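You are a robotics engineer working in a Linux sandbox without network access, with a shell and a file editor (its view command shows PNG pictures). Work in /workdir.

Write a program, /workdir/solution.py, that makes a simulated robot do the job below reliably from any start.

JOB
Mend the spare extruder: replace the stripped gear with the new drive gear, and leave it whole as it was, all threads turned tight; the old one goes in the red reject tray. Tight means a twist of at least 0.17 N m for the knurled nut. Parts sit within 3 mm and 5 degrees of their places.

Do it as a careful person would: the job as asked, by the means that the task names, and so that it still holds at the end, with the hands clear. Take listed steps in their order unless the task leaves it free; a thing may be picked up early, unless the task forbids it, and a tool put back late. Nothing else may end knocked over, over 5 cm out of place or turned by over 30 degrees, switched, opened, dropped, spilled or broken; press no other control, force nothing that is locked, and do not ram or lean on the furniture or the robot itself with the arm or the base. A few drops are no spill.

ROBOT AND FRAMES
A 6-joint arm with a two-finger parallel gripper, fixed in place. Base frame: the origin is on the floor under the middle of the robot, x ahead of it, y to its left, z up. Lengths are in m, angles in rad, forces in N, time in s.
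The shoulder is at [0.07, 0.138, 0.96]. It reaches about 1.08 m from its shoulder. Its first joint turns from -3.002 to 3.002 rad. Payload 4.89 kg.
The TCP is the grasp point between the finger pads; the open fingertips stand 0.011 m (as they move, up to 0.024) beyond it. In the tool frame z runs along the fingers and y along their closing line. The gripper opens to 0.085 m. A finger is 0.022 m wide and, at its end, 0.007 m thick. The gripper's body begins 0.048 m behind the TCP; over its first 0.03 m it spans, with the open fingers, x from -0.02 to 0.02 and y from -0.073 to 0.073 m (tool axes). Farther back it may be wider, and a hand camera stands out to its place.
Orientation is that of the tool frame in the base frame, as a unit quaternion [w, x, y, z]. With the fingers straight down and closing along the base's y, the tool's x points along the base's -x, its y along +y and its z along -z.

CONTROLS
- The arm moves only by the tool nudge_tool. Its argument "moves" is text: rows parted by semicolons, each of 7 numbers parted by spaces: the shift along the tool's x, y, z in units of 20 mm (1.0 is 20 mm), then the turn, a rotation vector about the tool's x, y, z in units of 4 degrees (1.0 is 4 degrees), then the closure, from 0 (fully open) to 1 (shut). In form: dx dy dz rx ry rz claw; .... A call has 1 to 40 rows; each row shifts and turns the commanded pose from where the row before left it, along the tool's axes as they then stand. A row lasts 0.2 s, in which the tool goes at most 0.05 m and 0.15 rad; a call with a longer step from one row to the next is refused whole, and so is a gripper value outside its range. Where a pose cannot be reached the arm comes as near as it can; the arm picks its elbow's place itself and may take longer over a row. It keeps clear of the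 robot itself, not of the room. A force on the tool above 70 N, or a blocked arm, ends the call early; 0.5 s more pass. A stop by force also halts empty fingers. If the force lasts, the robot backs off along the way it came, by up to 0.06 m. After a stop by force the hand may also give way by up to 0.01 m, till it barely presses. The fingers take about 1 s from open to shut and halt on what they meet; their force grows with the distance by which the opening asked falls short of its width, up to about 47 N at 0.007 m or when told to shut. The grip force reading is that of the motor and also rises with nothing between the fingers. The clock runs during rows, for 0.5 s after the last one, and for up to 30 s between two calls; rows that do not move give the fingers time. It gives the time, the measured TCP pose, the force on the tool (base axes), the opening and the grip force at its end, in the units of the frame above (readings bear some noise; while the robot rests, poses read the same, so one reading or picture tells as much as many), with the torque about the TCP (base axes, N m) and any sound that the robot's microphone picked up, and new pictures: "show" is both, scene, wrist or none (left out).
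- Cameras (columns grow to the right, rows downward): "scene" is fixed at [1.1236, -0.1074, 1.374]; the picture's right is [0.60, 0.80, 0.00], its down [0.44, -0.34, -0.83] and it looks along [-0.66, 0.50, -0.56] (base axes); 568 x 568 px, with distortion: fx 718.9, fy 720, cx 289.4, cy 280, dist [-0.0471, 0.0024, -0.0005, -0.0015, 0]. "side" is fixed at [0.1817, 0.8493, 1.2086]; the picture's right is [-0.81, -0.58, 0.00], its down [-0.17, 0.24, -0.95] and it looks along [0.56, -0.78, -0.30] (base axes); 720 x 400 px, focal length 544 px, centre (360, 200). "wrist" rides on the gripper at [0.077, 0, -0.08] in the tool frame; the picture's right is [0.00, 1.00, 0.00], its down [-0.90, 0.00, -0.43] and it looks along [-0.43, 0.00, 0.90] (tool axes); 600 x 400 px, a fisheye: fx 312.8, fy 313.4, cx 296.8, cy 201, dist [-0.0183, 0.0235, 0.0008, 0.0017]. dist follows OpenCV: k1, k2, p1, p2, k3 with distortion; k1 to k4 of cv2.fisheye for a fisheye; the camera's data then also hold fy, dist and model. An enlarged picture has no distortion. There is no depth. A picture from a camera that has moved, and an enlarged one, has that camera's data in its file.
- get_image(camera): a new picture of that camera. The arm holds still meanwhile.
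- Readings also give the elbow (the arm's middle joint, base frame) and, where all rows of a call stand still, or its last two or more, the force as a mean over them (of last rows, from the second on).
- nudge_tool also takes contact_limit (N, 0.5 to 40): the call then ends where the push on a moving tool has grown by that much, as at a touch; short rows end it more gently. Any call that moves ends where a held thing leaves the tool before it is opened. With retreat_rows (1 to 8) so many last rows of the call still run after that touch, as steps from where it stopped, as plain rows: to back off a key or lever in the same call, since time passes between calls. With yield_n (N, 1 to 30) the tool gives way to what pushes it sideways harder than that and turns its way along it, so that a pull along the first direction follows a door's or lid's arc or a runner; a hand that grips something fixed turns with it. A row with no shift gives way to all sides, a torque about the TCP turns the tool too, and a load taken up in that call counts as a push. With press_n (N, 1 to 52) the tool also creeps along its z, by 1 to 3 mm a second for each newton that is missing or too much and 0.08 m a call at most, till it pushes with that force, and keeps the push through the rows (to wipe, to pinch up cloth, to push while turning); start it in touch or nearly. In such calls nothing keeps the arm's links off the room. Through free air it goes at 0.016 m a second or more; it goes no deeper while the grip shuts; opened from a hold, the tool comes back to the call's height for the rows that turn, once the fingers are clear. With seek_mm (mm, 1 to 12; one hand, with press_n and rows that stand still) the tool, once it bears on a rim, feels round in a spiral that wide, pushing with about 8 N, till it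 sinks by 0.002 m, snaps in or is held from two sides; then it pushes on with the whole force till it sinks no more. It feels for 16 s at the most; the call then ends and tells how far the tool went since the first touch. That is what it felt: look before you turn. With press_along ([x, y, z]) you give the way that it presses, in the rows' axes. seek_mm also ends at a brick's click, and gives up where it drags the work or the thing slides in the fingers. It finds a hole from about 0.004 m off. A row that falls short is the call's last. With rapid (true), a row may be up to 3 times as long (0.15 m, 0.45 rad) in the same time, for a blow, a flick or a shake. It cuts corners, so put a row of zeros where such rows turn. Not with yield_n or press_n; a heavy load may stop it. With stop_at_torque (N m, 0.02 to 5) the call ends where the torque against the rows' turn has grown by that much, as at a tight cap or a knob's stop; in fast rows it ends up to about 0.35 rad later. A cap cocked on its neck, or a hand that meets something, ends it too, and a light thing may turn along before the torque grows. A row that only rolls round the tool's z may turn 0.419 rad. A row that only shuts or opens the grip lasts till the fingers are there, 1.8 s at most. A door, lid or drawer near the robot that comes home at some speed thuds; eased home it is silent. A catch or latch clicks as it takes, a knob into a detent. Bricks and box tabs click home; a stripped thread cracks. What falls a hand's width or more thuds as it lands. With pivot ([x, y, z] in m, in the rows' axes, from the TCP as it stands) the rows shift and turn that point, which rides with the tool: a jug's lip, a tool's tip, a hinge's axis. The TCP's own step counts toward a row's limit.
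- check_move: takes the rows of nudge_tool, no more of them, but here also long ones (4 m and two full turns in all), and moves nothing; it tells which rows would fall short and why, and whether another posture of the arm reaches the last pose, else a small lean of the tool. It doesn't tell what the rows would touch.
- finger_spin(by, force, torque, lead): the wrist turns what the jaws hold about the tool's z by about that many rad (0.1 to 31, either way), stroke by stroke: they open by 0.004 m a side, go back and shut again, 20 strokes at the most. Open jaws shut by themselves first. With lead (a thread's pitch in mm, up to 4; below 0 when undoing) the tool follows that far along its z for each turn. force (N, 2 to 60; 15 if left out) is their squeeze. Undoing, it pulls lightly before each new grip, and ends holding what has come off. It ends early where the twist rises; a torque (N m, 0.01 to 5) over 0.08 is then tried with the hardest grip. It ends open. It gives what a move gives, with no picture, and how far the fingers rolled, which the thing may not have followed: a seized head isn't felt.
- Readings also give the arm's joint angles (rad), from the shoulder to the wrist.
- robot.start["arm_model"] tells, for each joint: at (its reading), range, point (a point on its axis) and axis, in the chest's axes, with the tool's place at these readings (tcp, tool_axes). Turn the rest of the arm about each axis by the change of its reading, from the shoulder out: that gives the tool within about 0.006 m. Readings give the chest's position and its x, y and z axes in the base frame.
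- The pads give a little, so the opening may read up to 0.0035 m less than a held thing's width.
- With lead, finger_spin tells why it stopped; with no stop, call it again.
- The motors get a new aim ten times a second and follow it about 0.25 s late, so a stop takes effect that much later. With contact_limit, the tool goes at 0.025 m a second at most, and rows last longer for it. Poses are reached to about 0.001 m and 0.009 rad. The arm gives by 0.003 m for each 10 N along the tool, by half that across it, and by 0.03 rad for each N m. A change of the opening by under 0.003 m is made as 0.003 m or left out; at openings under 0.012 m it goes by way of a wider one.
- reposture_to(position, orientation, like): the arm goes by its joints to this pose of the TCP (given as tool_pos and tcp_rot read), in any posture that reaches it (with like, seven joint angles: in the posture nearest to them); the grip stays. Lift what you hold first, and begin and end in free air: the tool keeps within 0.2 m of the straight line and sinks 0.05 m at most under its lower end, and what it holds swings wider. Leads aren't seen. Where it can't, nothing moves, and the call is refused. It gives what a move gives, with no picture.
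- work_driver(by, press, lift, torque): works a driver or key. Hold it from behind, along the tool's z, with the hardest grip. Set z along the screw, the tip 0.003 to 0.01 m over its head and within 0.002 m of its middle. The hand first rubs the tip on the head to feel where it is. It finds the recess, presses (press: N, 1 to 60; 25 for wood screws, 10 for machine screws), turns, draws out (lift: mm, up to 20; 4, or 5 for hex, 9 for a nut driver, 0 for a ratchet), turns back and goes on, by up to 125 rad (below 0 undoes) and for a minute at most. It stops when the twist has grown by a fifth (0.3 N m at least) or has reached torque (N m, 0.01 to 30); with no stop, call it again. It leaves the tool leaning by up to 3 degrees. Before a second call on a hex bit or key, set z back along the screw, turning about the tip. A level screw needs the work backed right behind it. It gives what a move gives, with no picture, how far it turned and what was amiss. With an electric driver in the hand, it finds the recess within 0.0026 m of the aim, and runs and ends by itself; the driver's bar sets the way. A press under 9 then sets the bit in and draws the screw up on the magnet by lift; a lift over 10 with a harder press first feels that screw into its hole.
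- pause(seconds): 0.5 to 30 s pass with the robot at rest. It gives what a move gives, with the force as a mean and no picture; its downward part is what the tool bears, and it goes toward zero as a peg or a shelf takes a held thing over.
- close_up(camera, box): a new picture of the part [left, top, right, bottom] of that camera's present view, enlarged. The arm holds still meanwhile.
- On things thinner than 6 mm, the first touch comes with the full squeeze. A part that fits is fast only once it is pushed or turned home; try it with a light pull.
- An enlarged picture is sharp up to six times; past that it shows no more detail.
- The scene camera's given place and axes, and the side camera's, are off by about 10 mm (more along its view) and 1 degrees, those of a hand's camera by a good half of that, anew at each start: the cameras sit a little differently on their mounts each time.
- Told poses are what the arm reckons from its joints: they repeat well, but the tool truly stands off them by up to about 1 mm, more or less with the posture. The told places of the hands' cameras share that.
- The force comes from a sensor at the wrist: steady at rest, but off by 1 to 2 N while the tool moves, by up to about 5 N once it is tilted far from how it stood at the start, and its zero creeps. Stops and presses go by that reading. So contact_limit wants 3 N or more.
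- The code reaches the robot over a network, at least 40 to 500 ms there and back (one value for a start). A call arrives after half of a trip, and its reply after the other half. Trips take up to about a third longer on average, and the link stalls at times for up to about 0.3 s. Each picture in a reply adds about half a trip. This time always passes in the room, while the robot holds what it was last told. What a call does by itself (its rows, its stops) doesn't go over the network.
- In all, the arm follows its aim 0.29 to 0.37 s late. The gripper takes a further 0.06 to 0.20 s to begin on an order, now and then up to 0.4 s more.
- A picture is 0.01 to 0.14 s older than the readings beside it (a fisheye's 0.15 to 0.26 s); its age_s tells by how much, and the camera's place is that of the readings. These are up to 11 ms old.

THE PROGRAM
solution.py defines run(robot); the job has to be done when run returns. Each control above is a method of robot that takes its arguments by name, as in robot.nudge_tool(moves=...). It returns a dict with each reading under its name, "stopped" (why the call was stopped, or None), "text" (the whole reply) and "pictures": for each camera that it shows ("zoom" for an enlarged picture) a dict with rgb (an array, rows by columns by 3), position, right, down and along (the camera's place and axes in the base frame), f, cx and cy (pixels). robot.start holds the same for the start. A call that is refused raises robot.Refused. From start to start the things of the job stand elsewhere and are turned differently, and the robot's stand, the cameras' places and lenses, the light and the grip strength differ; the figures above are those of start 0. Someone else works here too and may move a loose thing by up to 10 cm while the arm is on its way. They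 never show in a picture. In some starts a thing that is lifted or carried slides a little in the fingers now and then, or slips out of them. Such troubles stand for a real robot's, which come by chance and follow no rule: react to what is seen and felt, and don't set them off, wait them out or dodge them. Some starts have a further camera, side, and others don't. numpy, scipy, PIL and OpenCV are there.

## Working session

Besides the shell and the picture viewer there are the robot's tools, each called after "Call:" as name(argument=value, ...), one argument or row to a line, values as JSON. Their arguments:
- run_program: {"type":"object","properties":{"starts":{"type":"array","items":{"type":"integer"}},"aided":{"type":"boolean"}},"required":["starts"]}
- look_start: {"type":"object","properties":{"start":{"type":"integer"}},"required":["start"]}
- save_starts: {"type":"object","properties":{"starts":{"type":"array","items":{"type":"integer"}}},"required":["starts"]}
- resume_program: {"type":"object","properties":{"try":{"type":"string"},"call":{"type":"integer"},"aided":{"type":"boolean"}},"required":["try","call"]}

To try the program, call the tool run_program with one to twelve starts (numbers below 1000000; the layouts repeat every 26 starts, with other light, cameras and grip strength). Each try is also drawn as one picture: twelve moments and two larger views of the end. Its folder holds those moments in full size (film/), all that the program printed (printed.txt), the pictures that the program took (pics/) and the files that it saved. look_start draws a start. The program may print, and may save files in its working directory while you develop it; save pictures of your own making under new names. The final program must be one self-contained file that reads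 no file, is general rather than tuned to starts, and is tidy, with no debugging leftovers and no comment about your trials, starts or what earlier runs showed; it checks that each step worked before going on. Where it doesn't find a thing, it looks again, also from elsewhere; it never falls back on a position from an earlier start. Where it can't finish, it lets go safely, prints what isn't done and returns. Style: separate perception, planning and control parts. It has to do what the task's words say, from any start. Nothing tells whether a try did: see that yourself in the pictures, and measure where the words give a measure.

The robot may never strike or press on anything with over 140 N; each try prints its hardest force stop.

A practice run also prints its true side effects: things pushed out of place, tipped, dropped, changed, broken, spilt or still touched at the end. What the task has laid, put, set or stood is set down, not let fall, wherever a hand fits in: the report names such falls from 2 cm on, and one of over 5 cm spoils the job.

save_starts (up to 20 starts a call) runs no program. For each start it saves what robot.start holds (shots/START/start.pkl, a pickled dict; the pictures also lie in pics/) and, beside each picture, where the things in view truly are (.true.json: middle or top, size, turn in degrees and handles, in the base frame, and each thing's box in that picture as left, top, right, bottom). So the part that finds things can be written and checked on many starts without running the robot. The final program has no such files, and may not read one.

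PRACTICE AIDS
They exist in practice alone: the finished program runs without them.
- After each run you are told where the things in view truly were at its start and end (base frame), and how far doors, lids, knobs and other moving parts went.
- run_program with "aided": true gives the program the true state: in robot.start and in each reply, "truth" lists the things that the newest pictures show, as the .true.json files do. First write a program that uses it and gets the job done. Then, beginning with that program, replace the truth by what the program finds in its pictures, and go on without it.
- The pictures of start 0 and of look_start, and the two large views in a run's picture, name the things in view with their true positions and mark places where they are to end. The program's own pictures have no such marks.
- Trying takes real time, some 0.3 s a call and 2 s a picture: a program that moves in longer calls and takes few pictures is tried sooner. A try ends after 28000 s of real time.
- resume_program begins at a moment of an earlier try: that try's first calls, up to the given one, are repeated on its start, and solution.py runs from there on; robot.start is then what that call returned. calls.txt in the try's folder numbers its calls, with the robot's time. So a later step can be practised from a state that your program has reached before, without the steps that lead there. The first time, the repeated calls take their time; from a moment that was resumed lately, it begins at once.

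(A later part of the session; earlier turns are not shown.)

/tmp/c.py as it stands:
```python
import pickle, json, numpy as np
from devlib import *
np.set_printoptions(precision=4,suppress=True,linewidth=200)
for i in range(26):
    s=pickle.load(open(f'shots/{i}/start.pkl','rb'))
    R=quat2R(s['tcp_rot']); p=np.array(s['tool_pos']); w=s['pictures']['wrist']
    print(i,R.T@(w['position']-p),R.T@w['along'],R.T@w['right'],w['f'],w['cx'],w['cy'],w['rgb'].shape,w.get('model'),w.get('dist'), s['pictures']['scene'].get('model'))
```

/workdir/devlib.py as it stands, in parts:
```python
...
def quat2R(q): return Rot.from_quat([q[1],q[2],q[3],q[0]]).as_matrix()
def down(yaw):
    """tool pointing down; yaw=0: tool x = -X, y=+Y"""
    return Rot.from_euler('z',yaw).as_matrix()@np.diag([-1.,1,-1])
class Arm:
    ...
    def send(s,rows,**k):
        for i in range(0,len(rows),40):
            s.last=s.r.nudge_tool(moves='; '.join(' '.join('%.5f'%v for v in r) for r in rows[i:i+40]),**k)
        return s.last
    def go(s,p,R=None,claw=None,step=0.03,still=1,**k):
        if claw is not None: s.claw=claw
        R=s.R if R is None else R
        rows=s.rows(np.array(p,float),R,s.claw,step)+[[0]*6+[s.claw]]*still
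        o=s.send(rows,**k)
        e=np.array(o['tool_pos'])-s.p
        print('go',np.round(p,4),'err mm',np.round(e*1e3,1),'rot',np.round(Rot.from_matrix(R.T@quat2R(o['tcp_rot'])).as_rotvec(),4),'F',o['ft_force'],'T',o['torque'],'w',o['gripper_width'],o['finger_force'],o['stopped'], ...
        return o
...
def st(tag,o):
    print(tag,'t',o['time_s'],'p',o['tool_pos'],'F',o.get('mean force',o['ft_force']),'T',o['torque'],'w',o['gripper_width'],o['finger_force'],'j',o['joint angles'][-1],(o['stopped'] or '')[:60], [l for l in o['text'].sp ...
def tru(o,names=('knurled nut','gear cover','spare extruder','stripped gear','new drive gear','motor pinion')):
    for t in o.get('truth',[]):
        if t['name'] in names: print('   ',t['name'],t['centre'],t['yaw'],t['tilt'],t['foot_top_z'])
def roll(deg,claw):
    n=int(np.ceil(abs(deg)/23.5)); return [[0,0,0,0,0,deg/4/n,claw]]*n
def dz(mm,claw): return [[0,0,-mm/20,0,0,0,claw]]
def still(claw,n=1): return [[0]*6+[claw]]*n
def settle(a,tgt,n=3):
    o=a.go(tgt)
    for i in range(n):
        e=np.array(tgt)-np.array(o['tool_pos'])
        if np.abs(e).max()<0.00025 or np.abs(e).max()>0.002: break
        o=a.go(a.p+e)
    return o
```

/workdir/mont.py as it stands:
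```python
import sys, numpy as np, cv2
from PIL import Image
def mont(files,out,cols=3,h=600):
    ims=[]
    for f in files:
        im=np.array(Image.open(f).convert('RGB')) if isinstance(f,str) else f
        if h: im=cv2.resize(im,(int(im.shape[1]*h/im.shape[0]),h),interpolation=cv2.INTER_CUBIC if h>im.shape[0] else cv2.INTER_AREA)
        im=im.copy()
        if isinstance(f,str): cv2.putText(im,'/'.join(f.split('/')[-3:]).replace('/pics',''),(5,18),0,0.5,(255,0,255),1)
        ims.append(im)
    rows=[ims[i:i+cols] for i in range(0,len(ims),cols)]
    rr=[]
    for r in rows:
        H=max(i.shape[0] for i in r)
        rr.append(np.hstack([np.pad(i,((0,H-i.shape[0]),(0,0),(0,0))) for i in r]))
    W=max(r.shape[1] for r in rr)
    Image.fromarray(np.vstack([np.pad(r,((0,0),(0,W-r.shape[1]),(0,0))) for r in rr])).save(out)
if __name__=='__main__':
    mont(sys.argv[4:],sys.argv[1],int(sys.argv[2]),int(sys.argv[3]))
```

View /workdir/v/scenes2.png

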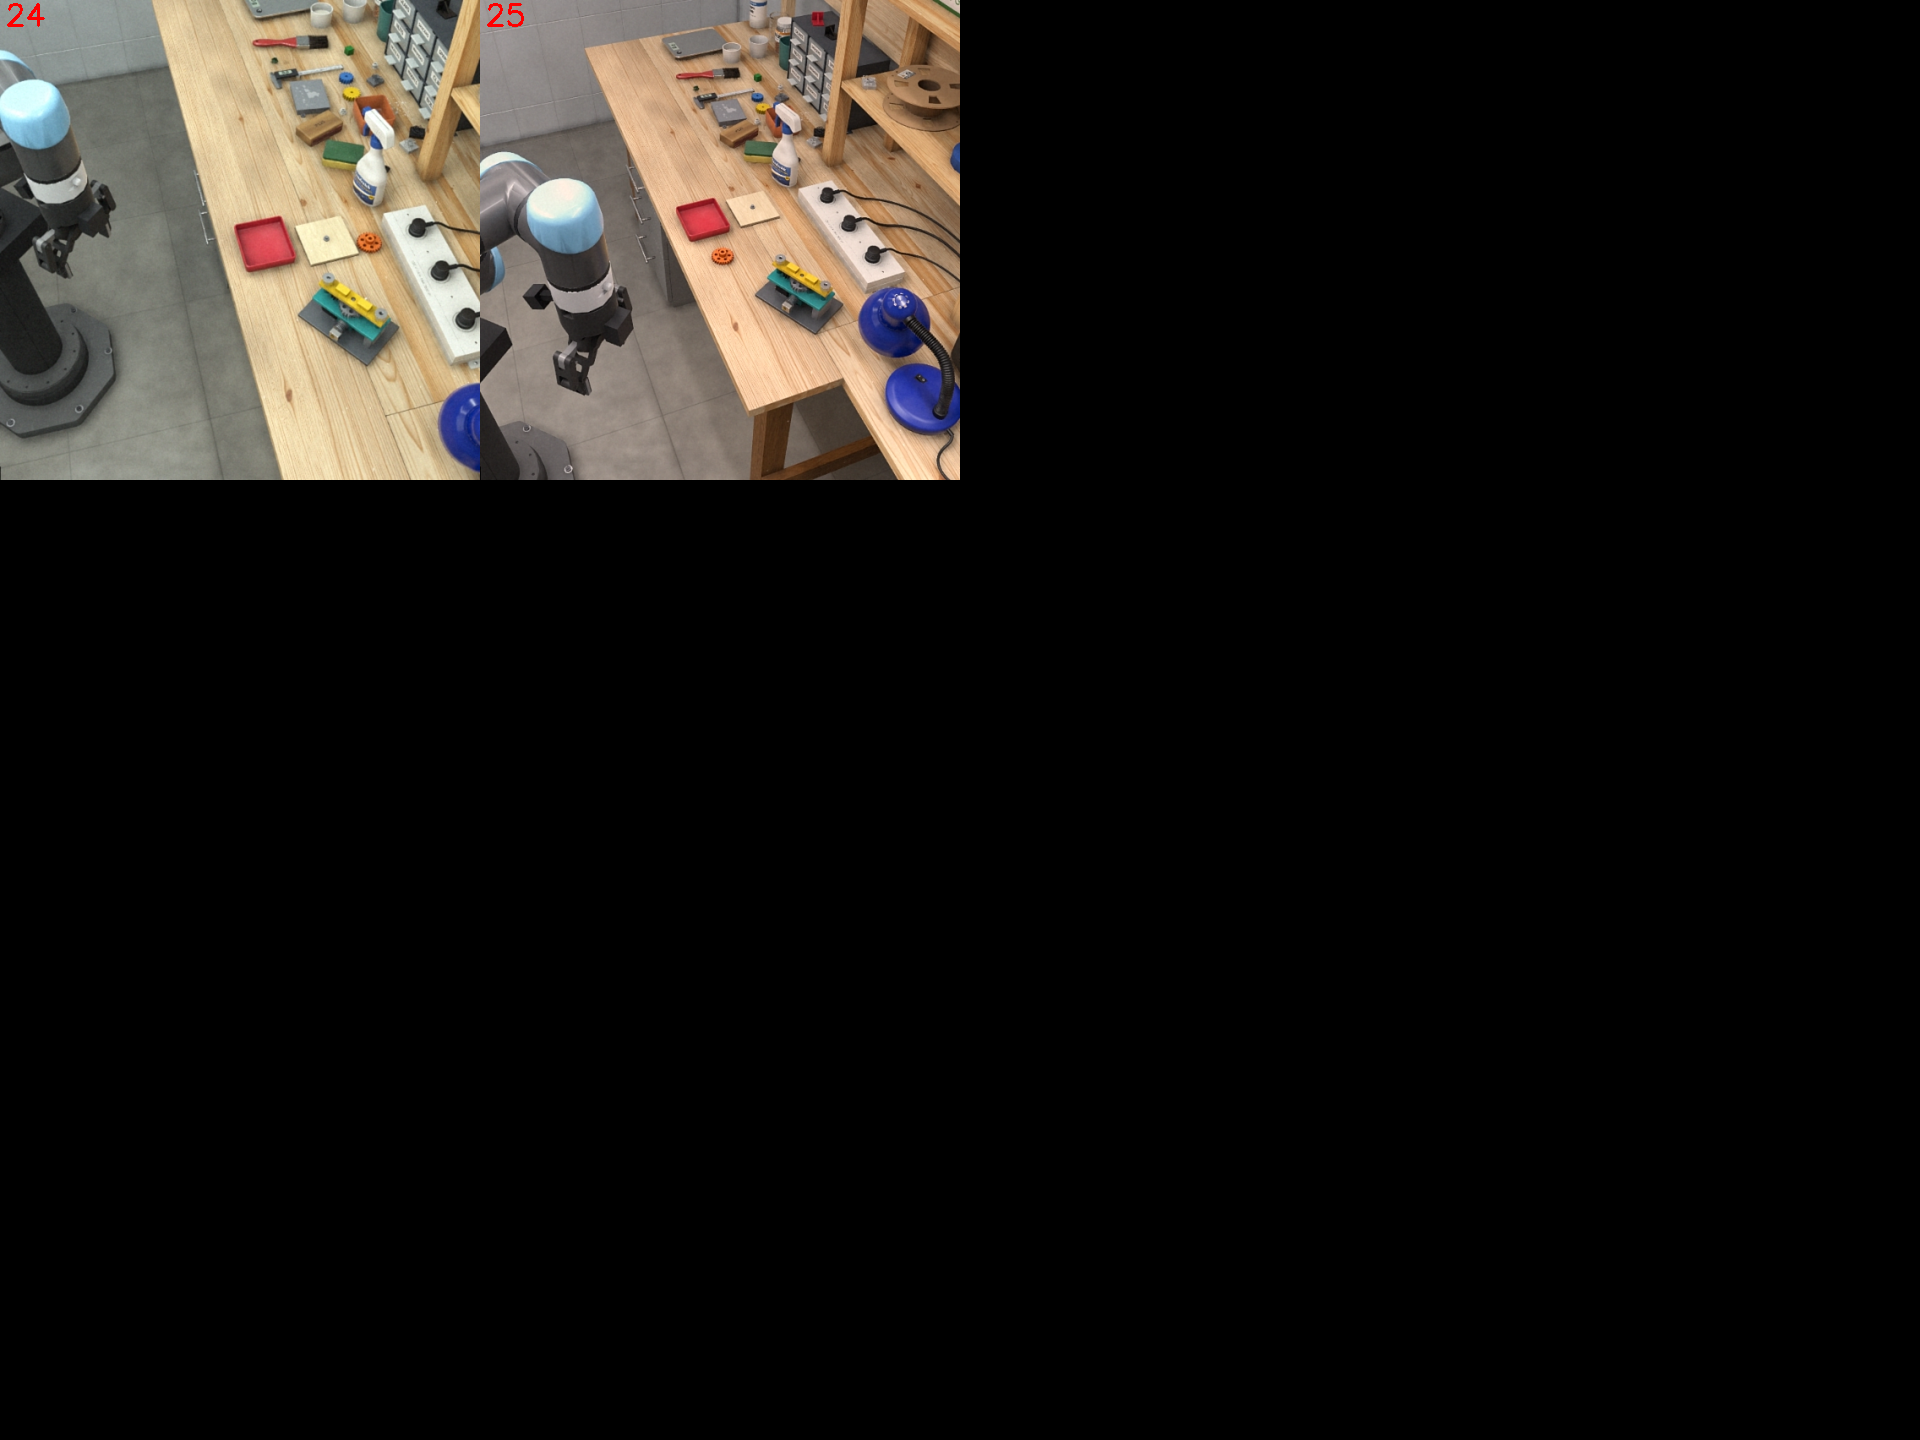

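```bash
cd /workdir; echo $PYTHONPATH; cp /tmp/c.py c.py; python3 c.py; rm c.py
```

```text
0 [ 0.077  -0.0002 -0.0805] [-0.431   0.0014  0.9023] [-0.0022  1.     -0.0027] 312.8 296.8 201.0 (400, 600, 3) fisheye [-0.0183  0.0235  0.0008  0.0017] radial
1 [ 0.0768  0.     -0.0799] [-0.4295 -0.0004  0.903 ] [0.0013 1.     0.0011] 312.8 296.8 201.0 (400, 600, 3) fisheye [-0.0183  0.0235  0.0008  0.0017] radial
2 [ 0.077  -0.0002 -0.0803] [-0.4294  0.0024  0.9031] [ 0.001   1.     -0.0021] 312.8 296.8 201.0 (400, 600, 3) fisheye [-0.0183  0.0235  0.0008  0.0017] radial
3 [ 0.077   0.     -0.0801] [-0.4307  0.0004  0.9025] [ 0.0006  1.     -0.0002] 312.8 296.8 201.0 (400, 600, 3) fisheye [-0.0183  0.0235  0.0008  0.0017] radial
4 [ 0.0767  0.0002 -0.0803] [-0.4296 -0.0004  0.903 ] [0.0012 1.     0.001 ] 312.8 296.8 201.0 (400, 600, 3) fisheye [-0.0183  0.0235  0.0008  0.0017] radial
5 [ 0.0768  0.0001 -0.0802] [-0.4317 -0.0007  0.902 ] [-0.0012  1.      0.0002] 312.8 296.8 201.0 (400, 600, 3) fisheye [-0.0183  0.0235  0.0008  0.0017] radial
6 [ 0.0769  0.0002 -0.0802] [-0.4303  0.0003  0.9027] [-0.0009  1.     -0.0008] 312.8 296.8 201.0 (400, 600, 3) fisheye [-0.0183  0.0235  0.0008  0.0017] radial
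7 [ 0.0772 -0.0001 -0.0801] [-0.4306  0.0014  0.9026] [ 0.0012  1.     -0.001 ] 312.8 296.8 201.0 (400, 600, 3) fisheye [-0.0183  0.0235  0.0008  0.0017] radial
8 [ 0.0771  0.     -0.0803] [-0.4298 -0.0002  0.9029] [0.0005 1.     0.0004] 312.8 296.8 201.0 (400, 600, 3) fisheye [-0.0183  0.0235  0.0008  0.0017] radial
9 [ 0.0773 -0.0001 -0.0801] [-0.4284  0.0002  0.9036] [-0.0004  1.     -0.0006] 312.8 296.8 201.0 (400, 600, 3) fisheye [-0.0183  0.0235  0.0008  0.0017] radial
10 [ 0.077   0.0004 -0.0803] [-0.4309  0.      0.9023] [0.0011 1.     0.0005] 312.8 296.8 201.0 (400, 600, 3) fisheye [-0.0183  0.0235  0.0008  0.0017] radial
11 [ 0.0772  0.0003 -0.0804] [-0.4306  0.0008  0.9026] [-0.0006  1.     -0.0011] 312.8 296.8 201.0 (400, 600, 3) fisheye [-0.0183  0.0235  0.0008  0.0017] radial
12 [ 0.0772  0.0001 -0.0801] [-0.4311  0.0003  0.9023] [-0.0003  1.     -0.0004] 312.8 296.8 201.0 (400, 600, 3) fisheye [-0.0183  0.0235  0.0008  0.0017] radial
13 [ 0.0771 -0.     -0.0804] [-0.4298 -0.0007  0.903 ] [-0.0005  1.      0.0006] 312.8 296.8 201.0 (400, 600, 3) fisheye [-0.0183  0.0235  0.0008  0.0017] radial
14 [ 0.077   0.     -0.0803] [-0.4318 -0.0001  0.9019] [0.0009 1.     0.0006] 312.8 296.8 201.0 (400, 600, 3) fisheye [-0.0183  0.0235  0.0008  0.0017] radial
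15 [ 0.0768 -0.0001 -0.08  ] [-0.4307  0.0003  0.9025] [-0.0003  1.     -0.0005] 312.8 296.8 201.0 (400, 600, 3) fisheye [-0.0183  0.0235  0.0008  0.0017] radial
16 [ 0.077   0.     -0.0799] [-0.4301 -0.0007  0.9027] [-0.0002  1.      0.0008] 312.8 296.8 201.0 (400, 600, 3) fisheye [-0.0183  0.0235  0.0008  0.0017] radial
17 [ 0.077   0.0001 -0.0804] [-0.4312 -0.0003  0.9023] [-0.0008  1.      0.    ] 312.8 296.8 201.0 (400, 600, 3) fisheye [-0.0183  0.0235  0.0008  0.0017] radial
18 [ 0.0771  0.     -0.0805] [-0.4314  0.0011  0.9021] [ 0.0001  1.     -0.0012] 312.8 296.8 201.0 (400, 600, 3) fisheye [-0.0183  0.0235  0.0008  0.0017] radial
19 [ 0.077  -0.0002 -0.0803] [-0.4301 -0.0011  0.9028] [-0.0016  1.      0.0004] 312.8 296.8 201.0 (400, 600, 3) fisheye [-0.0183  0.0235  0.0008  0.0017] radial
20 [ 0.0767  0.0002 -0.0802] [-0.4305 -0.0005  0.9026] [0.0015 1.     0.0012] 312.8 296.8 201.0 (400, 600, 3) fisheye [-0.0183  0.0235  0.0008  0.0017] radial
21 [ 0.0767 -0.0002 -0.0804] [-0.4293  0.0003  0.9031] [-0.0004  1.     -0.0007] 312.8 296.8 201.0 (400, 600, 3) fisheye [-0.0183  0.0235  0.0008  0.0017] radial
22 [ 0.0767 -0.0001 -0.0804] [-0.4311 -0.0002  0.9023] [-0.0006  1.     -0.0001] 312.8 296.8 201.0 (400, 600, 3) fisheye [-0.0183  0.0235  0.0008  0.0017] radial
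23 [ 0.0767  0.     -0.0804] [-0.4294  0.0002  0.9032] [-0.0013  1.     -0.0008] 312.8 296.8 201.0 (400, 600, 3) fisheye [-0.0183  0.0235  0.0008  0.0017] radial
24 [ 0.0765  0.0004 -0.0803] [-0.4304 -0.0007  0.9026] [0.0015 1.     0.0014] 312.8 296.8 201.0 (400, 600, 3) fisheye [-0.0183  0.0235  0.0008  0.0017] radial
25 [ 0.077   0.0001 -0.0802] [-0.4315 -0.0014  0.9021] [-0.0013  1.      0.0009] 312.8 296.8 201.0 (400, 600, 3) fisheye [-0.0183  0.0235  0.0008  0.0017] radial
```

```bash
cd /workdir; cat >> devlib.py <<'E'
CAM_P=np.array([0.077,0,-0.0803]); CAM_R=np.array([[0,1,0],[-0.9026,0,-0.4305],[-0.4305,0,0.9026]]).T
def zoom(a,c,rad,tag=None):
    o=a.last; R=quat2R(o['tcp_rot']); cp=np.array(o['tool_pos'])+R@CAM_P; cR=R@CAM_R
    v=cR.T@(np.array(c)-cp); r=np.hypot(v[0],v[1]); th=np.arctan2(r,v[2])
    u=np.array([296.8,201])+313*th*v[:2]/max(r,1e-9); h=max(50,313*np.arctan(rad/np.linalg.norm(v)))
    h=min(h,199); u=np.clip(u,[h,h],[600-h,400-h])
    z=a.r.close_up(camera='wrist',box=[int(u[0]-h),int(u[1]-h),int(u[0]+h),int(u[1]+h)])
    if tag:
        pickle.dump(dict(pic=z['pictures']['zoom'],tool={k:o[k] for k in('tool_pos','tcp_rot','gripper_width','joint angles')},truth=z.get('truth')),open(tag+'.pkl','wb'))
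    return z
E
cat > solution.py <<'E'
import sys; sys.path.insert(0,'/workdir')
from devlib import *
def unscrew(a,robot,n,ztcp):
    a.go(n+[0,0,0.08],down(np.radians(-110)),claw=0.6)
    settle(a,[*n[:2],ztcp])
    for k in range(16):
        o=a.send(still(1.0)); st('grip',o); p0=np.array(o['tool_pos'])
        o=a.send(roll(-180,1)+dz(0.5,1)+still(1,2)); st('turn%d'%k,o); a.p[2]+=0.0005
        a.R=down(np.radians(70))
        z=o['tool_pos'][2]; e=(np.array(o['tool_pos'])-p0)*[1,1,0]
        if k>=9:
            o=a.send(dz(2.5,1)+still(1,3)); st('pull',o)
            if o['tool_pos'][2]-z>0.0014: a.p[2]+=0.0025; break
            o=a.send(dz(-2.5,1))
        rows=still(0.62)+roll(180,0.62); a.R=down(np.radians(-110))
        a.p[2]-=0
        rows+=a.rows(a.p+e*0.5-[0,0,0.0005 if k<7 else 0],a.R,0.62)
        o=a.send(rows); st('back',o)
    a.claw=1
    a.go(a.p+[0,0,0.02],contact_limit=5)
def setdown(a,P,z,claw):
    a.go([*a.p[:2],0.99]); a.go([*P,0.99],down(0.8)); a.go([*P,z+0.006])
    o=a.go([*P,z-0.006],step=0.001,contact_limit=4,still=0); a.p[2]=o['tool_pos'][2]
    a.go(a.p,claw=claw); a.go(a.p+[0,0,0.03])
def run(robot):
    a=Arm(robot)
    T=robot.start['truth']
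    n=[np.array(t['centre']) for t in T if t['name']=='knurled nut']
    c=(n[0]+n[1])/2; c[2]=0.909
    for i,(th,h) in enumerate([(-110,0.07),(-20,0.07),(70,0.07),(25,0.12),(-65,0.04)]):
        a.go(c+[0,0,h],down(np.radians(th)),still=2); zoom(a,c,0.085,'asm%d'%i)
    a.go(n[1]+[0,0,0.04],down(np.radians(-20)),still=2); zoom(a,n[1],0.02,'nut_on0')
    a.go(n[1]+[0.077*np.cos(-0.35),0.077*np.sin(-0.35),0.04],down(-0.35),still=2); zoom(a,n[1],0.02,'nut_on1')
    for k,P in enumerate([(0.53,0.46),(0.49,0.50)]):
        unscrew(a,robot,n[1-k],0.944)
        zoom(a,a.p-[0,0,0.027],0.025,'nut_held%d'%k)
        setdown(a,P,0.82+0.008+0.0242,0.5)
        zoom(a,[*P,0.827],0.025,'nut_table%d'%k)
        a.go([*P,0.99])
    a.go(c+[0,0,0.08],down(np.radians(70)),claw=0.5,still=2); zoom(a,c,0.085,'cover0')
    settle(a,[*c[:2],0.903+0.0238])
    o=a.go(a.p,claw=1)
    zoom(a,c,0.085,'cover_held0')
    o=a.go(a.p+[0,0,0.025],contact_limit=5)
    zoom(a,c,0.085,'cover_held1')
    setdown(a,(0.40,0.58),0.821+0.0238,0.5)
    zoom(a,[0.40,0.58,0.827],0.085,'cover_table0')
    a.go([0.4,0.58,0.99],claw=0)
    c[2]=0.889
    for i,(th,h,off) in enumerate([(-110,0.06,0),(-20,0.06,0),(70,0.06,0),(-20,0.06,0.077)]):
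        a.go(c+[off*np.cos(np.radians(th)),off*np.sin(np.radians(th)),h],down(np.radians(th)),still=2); zoom(a,c,0.085,'open%d'%i); zoom(a,c,0.05,'openz%d'%i)
    a.go(c+[0,0,0.06],down(np.radians(-20)),claw=0.6)
    settle(a,[*c[:2],0.891+0.0246])
    o=a.go(a.p,claw=1)
    o=a.go(a.p+[0,0,0.035],contact_limit=5)
    zoom(a,a.p-[0,0,0.025],0.04,'old_held0')
    setdown(a,(0.604,0.357),0.824+0.011+0.0246,0.6)
    o=a.go([0.604,0.357,0.99],show='wrist',claw=0); tru(o)
    c[2]=0.88
    for i,(th,h,off) in enumerate([(-110,0.07,0),(-20,0.07,0),(70,0.07,0),(-20,0.07,0.077)]):
        a.go(c+[off*np.cos(np.radians(th)),off*np.sin(np.radians(th)),h],down(np.radians(th)),still=2); zoom(a,c,0.085,'bare%d'%i); zoom(a,c,0.05,'barez%d'%i)
    g=np.array([0.64,0.49,0.838])
    a.go([*a.p[:2],1.0]); a.go([*g[:2],1.0],down(0.7))
    for i,(th,h,off) in enumerate([(0,0.06,0),(90,0.06,0),(45,0.06,0.04)]):
        a.go(g+[off*np.cos(np.radians(th)),off*np.sin(np.radians(th)),h],down(np.radians(th)),still=2); zoom(a,g,0.04,'new%d'%i)
    a.go([*g[:2],0.9],down(0.7))
E
```

```text
(no output)
```

Call:
run_program(
  starts=[0],
  aided=true,
)

```text
start 0: the program ran to its end; ended at 325 s after 161 calls; force stops 0; side effects: none; picture: runs/009_start0/film.png
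truly, at the start (base frame, m): spare extruder middle [0.771, 0.255, 0.868], turned -110.0 degrees; motor pinion middle [0.786, 0.287, 0.889], turned -92.0 degrees; new drive gear middle [0.64, 0.49, 0.839], turned -1.0 degrees; gear cover middle [0.774, 0.253, 0.91], turned -110.0 degrees; knurled nut middle [0.795, 0.31, 0.916], turned -110.0 degrees; knurled nut middle [0.754, 0.197, 0.916], turned -110.0 degrees; stripped gear middle [0.774, 0.253, 0.89], turned -110.0 degrees; red reject tray top [0.604, 0.357, 0.824], turned -45.0 degrees; red reject tray middle [0.604, 0.357, 0.832], turned -45.0 degrees
truly, at the end (base frame, m): spare extruder middle [0.771, 0.255, 0.868], turned -110.0 degrees; motor pinion middle [0.786, 0.287, 0.889], turned -92.0 degrees; new drive gear middle [0.64, 0.49, 0.839], turned -1.0 degrees; gear cover middle [0.774, 0.253, 0.91], turned -110.0 degrees; knurled nut middle [0.795, 0.31, 0.916], turned -110.0 degrees; knurled nut middle [0.754, 0.197, 0.916], turned -107.0 degrees; stripped gear middle [0.774, 0.253, 0.89], turned -110.0 degrees; red reject tray top [0.604, 0.357, 0.824], turned -45.0 degrees; lamp head middle [1.134, 0.131, 0.977], turned to -0.0 degrees (shut 0.0, open 60.0); desk lamp middle [1.231, 0.063, 0.882], turned -45.0 degrees; lamp plug middle [1.048, 0.377, 0.867], turned -45.0 degrees; printer plug middle [0.967, 0.459, 0.867], turned -45.0 degrees; lamp cord middle [1.341, 0.173, 0.826]
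truly, parts that move: lamp head turns from 0 (shut) to 60 (open) degrees: -0 at the start, -0 to -0 on the way, -0 at the end; spray bottle trigger turns from 0 (shut) to 20 (open) degrees: -0 at the start, -0 to -0 on the way, -0 at the end; lamp switch turns from -12 (shut) to 12 (open) degrees: -12 at the start, -12 to -12 on the way, -12 at the end
4.    -2.5] rot [-0.0036 -0.0126  0.742 ] F [0.4, -0.2, 0.8] T [0.04, 0.05, 0.02] w 0.0 38.2 None t 285.0
go [0.604  0.357  0.8511] err mm [ 245.7 -254.1    0. ] rot [-0.0036 -0.0126  0.742 ] F [0.2, -0.4, 0.4] T [0.06, 0.04, 0.02] w 0.0341 0.0 None t 286.7
go [0.604  0.357  0.8811] err mm [ 245.2 -254.1   -0.5] rot [-0.0036 -0.0126  0.742 ] F [0.0, 0.2, -0.2] T [-0.03, 0.01, -0.01] w 0.0341 0.1 None t 288.1
go [0.604 0.357 0.99 ] err mm [ 2.434e+02 -2.551e+02 -2.000e-01] rot [-0.002  -0.0164  0.742 ] F [-0.2, -0.3, -0.3] T [0.04, -0.04, 0.0] w 0.0853 0.1 None t 289.8
    spare extruder [0.771, 0.255, 0.868] -110.0 0 [0.82, 0.917]
    motor pinion [0.786, 0.287, 0.889] -92.0 0 [0.88, 0.898]
    new drive gear [0.64, 0.49, 0.839] -1.0 0 [0.829, 0.85]
    gear cover [0.774, 0.253, 0.91] -110.0 0 [0.902, 0.919]
    knurled nut [0.795, 0.31, 0.916] -110.0 0 [0.909, 0.923]
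    knurled nut [0.754, 0.197, 0.916] -107.0 0 [0.909, 0.923]
    stripped gear [0.774, 0.253, 0.89] -110.0 0 [0.88, 0.901]
go [0.7745 0.2535 0.95  ] err mm [ 129.5 -342.6   -0.7] rot [-0.0042  0.0096  0.739 ] F [-0.1, -0.1, 0.0] T [0.03, -0.03, 0.0] w 0.0853 0.0 None t 295.6
go [0.7745 0.2535 0.95  ] err mm [ 129.4 -342.5   -0.8] rot [-0.0152 -0.0036  0.7403] F [0.2, -0.2, 0.2] T [0.04, 0.04, 0.0] w 0.0853 0.0 None t 300.0
go [0.7745 0.2535 0.95  ] err mm [ 129.5 -342.9   -1. ] rot [ 0.002  -0.0136  0.739 ] F [0.1, -0.1, 0.4] T [0.02, 0.01, 0.0] w 0.0853 0.0 None t 304.4
go [0.8469 0.2272 0.95  ] err mm [  92.7 -385.2   -0.9] rot [-0.0115 -0.0063  0.7376] F [0.0, 0.3, 0.2] T [-0.04, 0.01, 0.0] w 0.0853 0.0 None t 308.7
go [0.8469 0.2272 1.    ] err mm [  91.6 -385.   -34.7] rot [-0.0119 -0.0083  0.7376] F [0.3, -0.1, -0.3] T [0.03, 0.03, -0.01] w 0.0853 0.1 None t 310.1
go [0.64 0.49 1.  ] err mm [ 312.3 -436.1  -33.1] rot [-0.0074 -0.0229  1.1191] F [0.4, -0.4, 0.5] T [0.05, 0.06, 0.0] w 0.0853 0.1 None t 313.3
go [0.64  0.49  0.898] err mm [ 314.2 -433.7  -33.2] rot [-0.019  -0.0127  1.1199] F [0.3, -0.3, 0.0] T [0.04, 0.03, 0.0] w 0.0853 0.0 None t 316.5
go [0.64  0.49  0.898] err mm [ 314.  -434.2  -33.3] rot [ 0.0119 -0.0239  1.121 ] F [0.2, 0.0, 0.2] T [0.0, 0.03, 0.0] w 0.0853 0.1 None t 320.8
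go [0.6683 0.5183 0.898 ] err mm [ 311.2 -471.5  -32.8] rot [ 0.0034 -0.0299  0.8934] F [0.1, -0.3, -0.2] T [0.05, 0.01, 0.0] w 0.0853 0.1 None t 322.9
go [0.64 0.49 0.9 ] err mm [ 299.5 -439.3  -34.1] rot [-0.003  -0.0341  0.8963] F [0.1, -0.3, 0.0] T [0.05, 0.0, 0.0] w 0.0853 0.1 None t 324.5
```

```bash
cd /workdir; R=$(ls -d runs/* | tail -1); ls $R; cut -c1-170 $R/printed.txt | grep -v '^time_s' | sed -n '8,62p;120,220p'
```

```text
asm0.pkl
asm1.pkl
asm2.pkl
asm3.pkl
asm4.pkl
bare0.pkl
bare1.pkl
bare2.pkl
bare3.pkl
barez0.pkl
barez1.pkl
barez2.pkl
barez3.pkl
calls.txt
cover0.pkl
cover_held0.pkl
cover_held1.pkl
cover_table0.pkl
film
film.png
new0.pkl
new1.pkl
new2.pkl
nut_held0.pkl
nut_held1.pkl
nut_on0.pkl
nut_on1.pkl
nut_table0.pkl
nut_table1.pkl
old_held0.pkl
open0.pkl
open1.pkl
open2.pkl
open3.pkl
openz0.pkl
openz1.pkl
openz2.pkl
openz3.pkl
pics
printed.txt
solution.py
go [0.754 0.197 0.996] err mm [-0.1 -0.2  0.1] rot [-0.0016 -0.0011 -0.0009] F [-0.2, -0.1, 0.5] T [0.03, -0.02, -0.01] w 0.0335 0.1 None t 28.4
go [0.754 0.197 0.944] err mm [-0.2 -0.5  0.3] rot [-0.0016 -0.0011 -0.0009] F [-0.1, 0.0, 0.2] T [-0.01, -0.01, 0.0] w 0.0335 0.0 None t 29.8
go [0.7542 0.1975 0.9437] err mm [-0.4 -1.   0.8] rot [-0.0016 -0.0011 -0.0009] F [0.1, 0.0, 0.5] T [0.0, 0.01, 0.0] w 0.0335 0.1 None t 31.0
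go [0.7544 0.198  0.9432] err mm [ 0.2 -0.5  0.3] rot [-0.0016 -0.0011 -0.0009] F [-0.6, -0.4, 0.4] T [0.06, -0.09, 0.01] w 0.0335 0.0 None t 32.1
go [0.7538 0.1975 0.9437] err mm [-0.6 -0.4  0.8] rot [-0.0016 -0.0011 -0.0009] F [-0.5, -0.3, 0.1] T [0.06, -0.07, 0.0] w 0.0335 0.2 None t 33.4
grip t 35.1 p [0.7528, 0.197, 0.9471] F [-0.15, -0.23, 2.81] T [0.0, -0.06, 0.0] w 0.0 37.4 j 2.009 stopped in row 1: the held thing left the tool; the commande []
turn0 t 38.0 p [0.7525, 0.197, 0.9472] F [-0.22, 0.08, 0.23] T [0.02, -0.01, 0.01] w 0.0 37.6 j -1.131  []
back t 41.6 p [0.7525, 0.1971, 0.9472] F [0.0, 0.3, -0.1] T [-0.04, 0.02, -0.01] w 0.032 0.0 j 2.012  []
grip t 43.0 p [0.7525, 0.1971, 0.9471] F [-0.12, 0.21, 0.14] T [-0.01, -0.02, 0.0] w 0.0 38.1 j 2.012  []
turn1 t 45.9 p [0.7525, 0.1971, 0.9473] F [-0.21, 0.08, 0.3] T [0.0, 0.0, 0.01] w 0.0 37.5 j -1.133  []
back t 49.1 p [0.7526, 0.197, 0.9469] F [-0.4, 0.2, 0.2] T [-0.03, -0.06, 0.0] w 0.032 0.1 j 2.009  []
grip t 51.0 p [0.7525, 0.197, 0.9471] F [-0.23, 0.26, 0.54] T [-0.07, -0.02, 0.01] w 0.0 37.1 j 2.007  []
turn2 t 52.2 p [0.7525, 0.197, 0.9471] F [-0.4, 0.3, 0.0] T [-0.03, -0.06, 0.0] w 0.0 37.7 j 1.112 stopped in row 3: the held thing left the tool; the commande []
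back t 54.9 p [0.7528, 0.1958, 0.947] F [-0.4, 0.4, 0.3] T [-0.06, -0.05, 0.01] w 0.032 0.1 j 3.06  []
grip t 56.7 p [0.7527, 0.1959, 0.9471] F [-0.4, 0.09, 0.43] T [-0.01, -0.11, -0.01] w 0.0 38.0 j 3.058  []
turn3 t 59.6 p [0.7525, 0.1956, 0.9474] F [-0.2, 0.18, 0.0] T [-0.03, -0.03, 0.01] w 0.0 37.4 j -0.077  []
back t 63.0 p [0.7525, 0.1956, 0.947] F [0.2, -0.2, 0.5] T [0.04, 0.02, 0.0] w 0.032 0.0 j 3.06  []
grip t 64.5 p [0.7524, 0.1956, 0.9471] F [-0.35, -0.01, 0.29] T [-0.03, -0.08, 0.01] w 0.0 38.3 j 3.06  []
turn4 t 67.5 p [0.7523, 0.1957, 0.9474] F [-0.5, 0.1, 0.26] T [-0.03, -0.07, 0.0] w 0.0 37.7 j -0.084  []
back t 70.8 p [0.7524, 0.1955, 0.9475] F [-0.1, 0.3, 0.0] T [-0.05, -0.02, 0.0] w 0.032 0.0 j 3.06  []
grip t 72.4 p [0.7524, 0.1956, 0.9475] F [-0.31, 0.25, 0.26] T [-0.05, -0.05, 0.01] w 0.0 38.0 j 3.058  []
turn5 t 75.4 p [0.7523, 0.1956, 0.9474] F [-0.23, 0.36, 0.13] T [-0.1, -0.06, 0.01] w 0.0 37.6 j -0.08  []
back t 78.9 p [0.7524, 0.1955, 0.9474] F [-0.7, 0.4, 0.2] T [-0.06, -0.11, 0.01] w 0.032 0.1 j 3.06  []
grip t 80.5 p [0.7523, 0.1955, 0.9474] F [-0.61, -0.05, 0.14] T [0.04, -0.08, 0.01] w 0.0 38.0 j 3.06  []
turn6 t 83.5 p [0.7523, 0.1956, 0.9475] F [-0.11, 0.07, 0.06] T [0.02, -0.02, 0.0] w 0.0 38.0 j -0.082  []
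back t 86.8 p [0.7526, 0.1954, 0.9477] F [-0.2, 0.2, 0.0] T [-0.02, -0.02, 0.01] w 0.032 0.0 j 3.061  []
grip t 88.2 p [0.7526, 0.1954, 0.9477] F [-0.07, 0.17, 0.14] T [-0.06, -0.04, 0.01] w 0.0 37.8 j 3.061  []
turn7 t 91.2 p [0.7524, 0.1955, 0.9475] F [-0.05, 0.08, 0.33] T [0.01, 0.01, 0.01] w 0.0 38.3 j -0.08  []
back t 94.3 p [0.7524, 0.1953, 0.9476] F [0.1, -0.1, -0.6] T [0.0, 0.02, 0.0] w 0.032 0.1 j 3.058  []
grip t 95.9 p [0.7524, 0.1953, 0.9476] F [-0.12, 0.08, 0.05] T [-0.06, 0.0, 0.0] w 0.0 37.9 j 3.056  []
turn8 t 99.0 p [0.7527, 0.1959, 0.9482] F [-0.21, -0.03, 0.19] T [0.02, 0.0, -0.01] w 0.0 37.7 j -0.079  []
back t 102.3 p [0.7527, 0.1959, 0.9481] F [0.2, -0.2, 0.2] T [0.03, 0.03, 0.0] w 0.032 0.1 j 3.063  []
grip t 103.9 p [0.7527, 0.196, 0.9481] F [-0.06, -0.09, 0.16] T [-0.03, -0.01, 0.0] w 0.0 38.0 j 3.061  []
turn9 t 106.8 p [0.7526, 0.196, 0.9482] F [-0.18, -0.09, 0.02] T [0.0, -0.01, -0.01] w 0.0 37.1 j -0.079  []
pull t 108.4 p [0.7525, 0.1963, 0.9512] F [-0.32, -0.07, -0.2] T [0.0, -0.05, 0.0] w 0.0 37.5 j -0.079  []
go [0.7535 0.1978 0.9677] err mm [-0.9 -1.7  3.1] rot [-0.0017 -0.0012  1.0556] F [0.0, 0.0, -0.4] T [0.0, 0.01, -0.01] w 0.0 37.6 None t 110.2
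go [0.7535 0.1978 0.99  ] err mm [-0.9 -1.8  3.1] rot [-0.0017 -0.0012  1.0556] F [0.2, -0.6, -0.3] T [0.08, 0.03, -0.02] w 0.0 38.0 None t 111.5
go [0.53 0.46 0.99] err mm [303.8 -38.4   4.1] rot [-0.006  -0.007   0.9221] F [0.1, 0.0, -0.3] T [-0.01, 0.02, 0.0] w 0.0 38.1 None t 114.1
go [0.53   0.46   0.8582] err mm [303.7 -38.    3.5] rot [-0.0076 -0.0032  0.9221] F [0.1, -0.1, 0.8] T [0.01, 0.03, 0.02] w 0.0 37.7 None t 116.1
go [0.53   0.46   0.8462] err mm [303.7 -38.    4. ] rot [-0.0076 -0.0032  0.9221] F [-0.2, 0.1, 0.0] T [-0.02, -0.02, 0.01] w 0.0 37.2 None t 119.4
go [0.53   0.46   0.8502] err mm [ 3.037e+02 -3.790e+01  1.000e-01] rot [-0.0076 -0.0032  0.9221] F [-0.2, 0.1, 0.1] T [-0.03, -0.03, 0.0] w 0.0421 0.0 None t 121.2
go [0.53   0.46   0.8802] err mm [ 3.041e+02 -3.780e+01  2.000e-01] rot [-0.0076 -0.0032  0.9221] F [0.1, 0.3, -0.3] T [-0.05, 0.01, -0.01] w 0.0421 0.1 None t 122.5
go [0.53 0.46 0.99] err mm [ 3.038e+02 -3.820e+01  3.000e-01] rot [-0.0076 -0.0032  0.9221] F [-0.3, 0.2, -0.2] T [-0.03, -0.03, 0.01] w 0.0421 0.2 None t 124.5
go [0.795 0.31  0.996] err mm [  77.6 -190.8   -0.4] rot [-9.000e-04  1.210e-02  9.306e-01] F [-0.2, 0.5, 0.0] T [-0.07, -0.02, 0.0] w 0.0341 0.1 None t 130.0
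go [0.795 0.31  0.944] err mm [  77.9 -190.4   -0.6] rot [0.0015 0.0087 0.9286] F [-0.3, 0.0, 0.7] T [0.0, -0.04, 0.02] w 0.0341 0.0 None t 131.4
grip t 133.0 p [0.8729, 0.1196, 0.9435] F [-0.28, 0.15, 0.34] T [-0.02, -0.02, 0.03] w 0.0 36.4 j 2.829  []
turn0 t 135.9 p [0.8728, 0.1197, 0.9437] F [-0.25, 0.01, 0.32] T [-0.01, -0.06, 0.01] w 0.0 36.2 j -0.316  []
back t 139.3 p [0.8729, 0.1196, 0.9438] F [0.3, -0.2, -0.2] T [0.02, 0.05, 0.0] w 0.032 0.1 j 2.829  []
grip t 140.8 p [0.8729, 0.1196, 0.9438] F [0.05, -0.04, -0.2] T [0.04, 0.07, 0.0] w 0.0 37.9 j 2.829  []
turn1 t 143.8 p [0.8729, 0.1197, 0.9437] F [-0.05, -0.08, -0.1] T [0.0, 0.02, 0.0] w 0.0 37.3 j -0.312  []
back t 147.4 p [0.8731, 0.1196, 0.9437] F [0.0, -0.4, 0.0] T [0.05, -0.01, 0.0] w 0.032 0.1 j 2.829  []
grip t 148.9 p [0.8731, 0.1197, 0.9437] F [-0.1, -0.14, 0.06] T [0.01, -0.03, 0.0] w 0.0 37.6 j 2.829  []
turn2 t 151.9 p [0.8732, 0.1198, 0.9439] F [-0.12, -0.17, 0.05] T [0.05, 0.02, 0.0] w 0.0 37.4 j -0.312  []
back t 155.0 p [0.8732, 0.1197, 0.9431] F [0.1, 0.1, 0.0] T [-0.03, 0.04, 0.0] w 0.032 0.0 j 2.827  []
grip t 156.6 p [0.8733, 0.1197, 0.9432] F [0.0, 0.02, 0.19] T [-0.04, 0.03, 0.0] w 0.0 37.4 j 2.829  []
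    gear cover [0.774, 0.253, 0.91] -110.0 0 [0.902, 0.919]
    knurled nut [0.795, 0.31, 0.916] -110.0 0 [0.909, 0.923]
    knurled nut [0.754, 0.197, 0.916] -107.0 0 [0.909, 0.923]
    stripped gear [0.774, 0.253, 0.89] -110.0 0 [0.88, 0.901]
go [0.7745 0.2535 0.95  ] err mm [ 129.5 -342.6   -0.7] rot [-0.0042  0.0096  0.739 ] F [-0.1, -0.1, 0.0] T [0.03, -0.03, 0.0] w 0.0853 0.0 None t 295.6
go [0.7745 0.2535 0.95  ] err mm [ 129.4 -342.5   -0.8] rot [-0.0152 -0.0036  0.7403] F [0.2, -0.2, 0.2] T [0.04, 0.04, 0.0] w 0.0853 0.0 None t 300.0
go [0.7745 0.2535 0.95  ] err mm [ 129.5 -342.9   -1. ] rot [ 0.002  -0.0136  0.739 ] F [0.1, -0.1, 0.4] T [0.02, 0.01, 0.0] w 0.0853 0.0 None t 304.4
go [0.8469 0.2272 0.95  ] err mm [  92.7 -385.2   -0.9] rot [-0.0115 -0.0063  0.7376] F [0.0, 0.3, 0.2] T [-0.04, 0.01, 0.0] w 0.0853 0.0 None t 308.7
go [0.8469 0.2272 1.    ] err mm [  91.6 -385.   -34.7] rot [-0.0119 -0.0083  0.7376] F [0.3, -0.1, -0.3] T [0.03, 0.03, -0.01] w 0.0853 0.1 None t 310.1
go [0.64 0.49 1.  ] err mm [ 312.3 -436.1  -33.1] rot [-0.0074 -0.0229  1.1191] F [0.4, -0.4, 0.5] T [0.05, 0.06, 0.0] w 0.0853 0.1 None t 313.3
go [0.64  0.49  0.898] err mm [ 314.2 -433.7  -33.2] rot [-0.019  -0.0127  1.1199] F [0.3, -0.3, 0.0] T [0.04, 0.03, 0.0] w 0.0853 0.0 None t 316.5
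go [0.64  0.49  0.898] err mm [ 314.  -434.2  -33.3] rot [ 0.0119 -0.0239  1.121 ] F [0.2, 0.0, 0.2] T [0.0, 0.03, 0.0] w 0.0853 0.1 None t 320.8
go [0.6683 0.5183 0.898 ] err mm [ 311.2 -471.5  -32.8] rot [ 0.0034 -0.0299  0.8934] F [0.1, -0.3, -0.2] T [0.05, 0.01, 0.0] w 0.0853 0.1 None t 322.9
go [0.64 0.49 0.9 ] err mm [ 299.5 -439.3  -34.1] rot [-0.003  -0.0341  0.8963] F [0.1, -0.3, 0.0] T [0.05, 0.0, 0.0] w 0.0853 0.1 None t 324.5
```

```bash
cd /workdir; grep -h -o 'stopped in.*' runs/009_start0/printed.txt | sort | uniq -c | head; python3 - <<'E'
import re
s=open('devlib.py').read()
s=s.replace("""            s.last=s.r.nudge_tool(moves='; '.join(' '.join('%.5f'%v for v in r) for r in rows[i:i+40]),**k)
""","""            s.last=s.r.nudge_tool(moves='; '.join(' '.join('%.5f'%v for v in r) for r in rows[i:i+40]),**k)
            if s.last['stopped']:
                print('STOP',s.last['stopped'])
                if 'contact_limit' not in k and 'stop_at_torque' not in k: raise RuntimeError(s.last['text'])
""")
s=s.replace("o=a.go(a.p+e)","o=a.go(a.p+e*0.6)").replace("<0.00025","<0.0004")
open('devlib.py','w').write(s)
s=open('solution.py').read()
s=s.replace("rows=still(0.62)+roll(180,0.62); a.R","rows=still(0.62)+dz(5,0.62)+roll(180,0.62)+dz(-5,0.62); a.R")
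s=s.replace("a.p+e*0.5-[0,0,0.0005 if k<7 else 0]","a.p+e*0.4").replace("n[1-k],0.944","n[1-k],0.9395").replace("0.82+0.008+0.0242","0.82+0.0065+0.0242")
s=s.replace("    for i,(th,h) in enumerate([(-110,0.07),(-20,0.07),(70,0.07),(25,0.12),(-65,0.04)]):\n        a.go(c+[0,0,h],down(np.radians(th)),still=2); zoom(a,c,0.085,'asm%d'%i)\n","")
s=s.replace("    a.go(n[1]+[0,0,0.04],down(np.radians(-20)),still=2); zoom(a,n[1],0.02,'nut_on0')\n","").replace("    a.go(n[1]+[0.077*np.cos(-0.35),0.077*np.sin(-0.35),0.04],down(-0.35),still=2); zoom(a,n[1],0.02,'nut_on1')\n","")
s=s.replace("0.903+0.0238","0.9028+0.0238")
open('solution.py','w').write(s)
E
cat > pk.py <<'E'
import sys,pickle
from mont import mont
import cv2, numpy as np
ims=[]
for f in sys.argv[4:]:
    d=pickle.load(open(f,'rb')); im=np.ascontiguousarray(d['pic']['rgb']); cv2.putText(im,f.split('/')[-1],(5,18),0,0.6,(255,0,255),1); ims.append(im)
mont(ims,sys.argv[1],int(sys.argv[2]),int(sys.argv[3]))
E
python3 pk.py v/m.png 4 500 runs/009_start0/asm*.pkl runs/009_start0/nut_on*.pkl
```

```text
      1 stopped in row 11: the force on the tool changed by as much as was asked; the commanded pose now lies on the row's line, as far along as the tool got t 243.6
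      1 stopped in row 1: the held thing left the tool; the commande []
      1 stopped in row 3: the held thing left the tool; the commande []
```

Call:
run_program(
  starts=[0],
  aided=true,
)

```text
start 0: the program crashed; ended at 126 s after 55 calls; force stops 0; side effects: none; picture: runs/010_start0/film.png
truly, at the start (base frame, m): spare extruder middle [0.771, 0.255, 0.868], turned -110.0 degrees; motor pinion middle [0.786, 0.287, 0.889], turned -92.0 degrees; new drive gear middle [0.64, 0.49, 0.839], turned -1.0 degrees; gear cover middle [0.774, 0.253, 0.91], turned -110.0 degrees; knurled nut middle [0.795, 0.31, 0.916], turned -110.0 degrees; knurled nut middle [0.754, 0.197, 0.916], turned -110.0 degrees; stripped gear middle [0.774, 0.253, 0.89], turned -110.0 degrees; red reject tray top [0.604, 0.357, 0.824], turned -45.0 degrees; red reject tray middle [0.604, 0.357, 0.832], turned -45.0 degrees
truly, at the end (base frame, m): spare extruder middle [0.771, 0.255, 0.868], turned -110.0 degrees; motor pinion middle [0.786, 0.287, 0.889], turned -92.0 degrees; new drive gear middle [0.64, 0.49, 0.839], turned -1.0 degrees; gear cover middle [0.774, 0.253, 0.91], turned -110.0 degrees; knurled nut middle [0.795, 0.31, 0.916], turned -110.0 degrees; knurled nut middle [0.532, 0.462, 0.827], turned 53.0 degrees; stripped gear middle [0.774, 0.253, 0.89], turned -110.0 degrees; red reject tray top [0.604, 0.357, 0.824], turned -45.0 degrees; red reject tray middle [0.604, 0.357, 0.832], turned -45.0 degrees; parts board middle [0.687, 0.475, 0.829], turned -38.0 degrees; sponge middle [0.636, 0.686, 0.836]; alcohol spray bottle middle [0.728, 0.615, 0.932], turned -31.0 degrees; spray bottle trigger middle [0.702, 0.631, 1.0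], turned to -0.0 degrees (shut 0.0, open 20.0); sanding block middle [0.541, 0.746, 0.835], turned 67.0 degrees; filament curl middle [0.742, 0.707, 0.827], turned 35.0 degrees; dryer plug middle [0.886, 0.54, 0.867], turned -45.0 degrees
truly, parts that move: lamp head turns from 0 (shut) to 60 (open) degrees: -0 at the start, -0 to -0 on the way, -0 at the end; spray bottle trigger turns from 0 (shut) to 20 (open) degrees: -0 at the start, -0 to -0 on the way, -0 at the end
pull t 107.6 p [0.7539, 0.197, 0.9456] F [-0.11, -0.01, -4.84] T [-0.03, -0.03, 0.03] w 0.0239 46.4 j -1.133  []
back t 112.1 p [0.7542, 0.1967, 0.945] F [0.1, 0.0, 0.5] T [-0.01, 0.02, 0.02] w 0.0325 0.0 j 2.011  []
grip t 113.6 p [0.7542, 0.1967, 0.9452] F [-0.13, 0.0, 0.49] T [-0.02, 0.03, 0.01] w 0.0239 46.7 j 2.009  []
turn12 t 116.6 p [0.7542, 0.1968, 0.9459] F [0.03, 0.03, 0.02] T [-0.03, -0.02, 0.02] w 0.0239 46.8 j -1.129  []
pull t 118.2 p [0.7543, 0.1968, 0.9488] F [-0.12, 0.04, -0.02] T [0.0, 0.06, 0.0] w 0.0239 46.9 j -1.129  []
go [0.7538 0.1975 0.9684] err mm [ 0.4 -0.6  0.4] rot [-0.0039  0.0021  0.0036] F [0.2, 0.1, -0.1] T [-0.01, 0.02, -0.02] w 0.0239 47.7 None t 120.0
go [0.7538 0.1975 0.99  ] err mm [-0.  -0.7  0.3] rot [-0.0039  0.0021  0.0036] F [0.0, 0.0, -0.5] T [-0.01, 0.01, 0.0] w 0.0239 47.1 None t 121.3
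go [0.53 0.46 0.99] err mm [ 1.  -0.1  0.5] rot [-0.0074 -0.0031  0.0007] F [-0.1, -0.3, 0.1] T [0.06, -0.01, 0.01] w 0.0239 46.3 None t 124.6
STOP stopped in row 6: the held thing left the tool; the commanded pose is now the measured one
Traceback (most recent call last):
  File "solution.py", line 33, in run
    setdown(a,P,0.82+0.0065+0.0242,0.5)
    ~~~~~~~^^^^^^^^^^^^^^^^^^^^^^^^^^^^
  File "solution.py", line 22, in setdown
    a.go([*a.p[:2],0.99]); a.go([*P,0.99],down(0.8)); a.go([*P,z+0.006])
                                                      ~~~~^^^^^^^^^^^^^^
  File "/workdir/devlib.py", line 34, in go
    o=s.send(rows,**k)
  File "/workdir/devlib.py", line 28, in send
    if 'contact_limit' not in k and 'stop_at_torque' not in k: raise RuntimeError(s.last['text'])
                                                               ^^^^^^^^^^^^^^^^^^^^^^^^^^^^^^^^^^
RuntimeError: time_s: 126.2
tool_pos: [0.5302, 0.4601, 0.858]
tcp_rot: [0.0, -0.389, 0.921, -0.001]
ft_force: [-0.2, 0.1, 0.6]
torque: [0.0, -0.05, 0.01]
gripper_width: 0.0
finger_force: 23.5
joint angles: [0.571, 0.55, 0.0, 1.625, 2.173, 1.573, -0.229]
elbow: [0.243, 0.1259, 1.322]
joints allow a turn about the tool's z of: [3.142, -2.793]
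chest position: [-0.0, -0.0001, 0.96]
chest axes: [[1.0, 0.0, 0.0001], [0.0, 1.0, 0.0001], [-0.0001, -0.0001, 1.0]]
stopped in row 6: the held thing left the tool; the commanded pose is now the measured one
```

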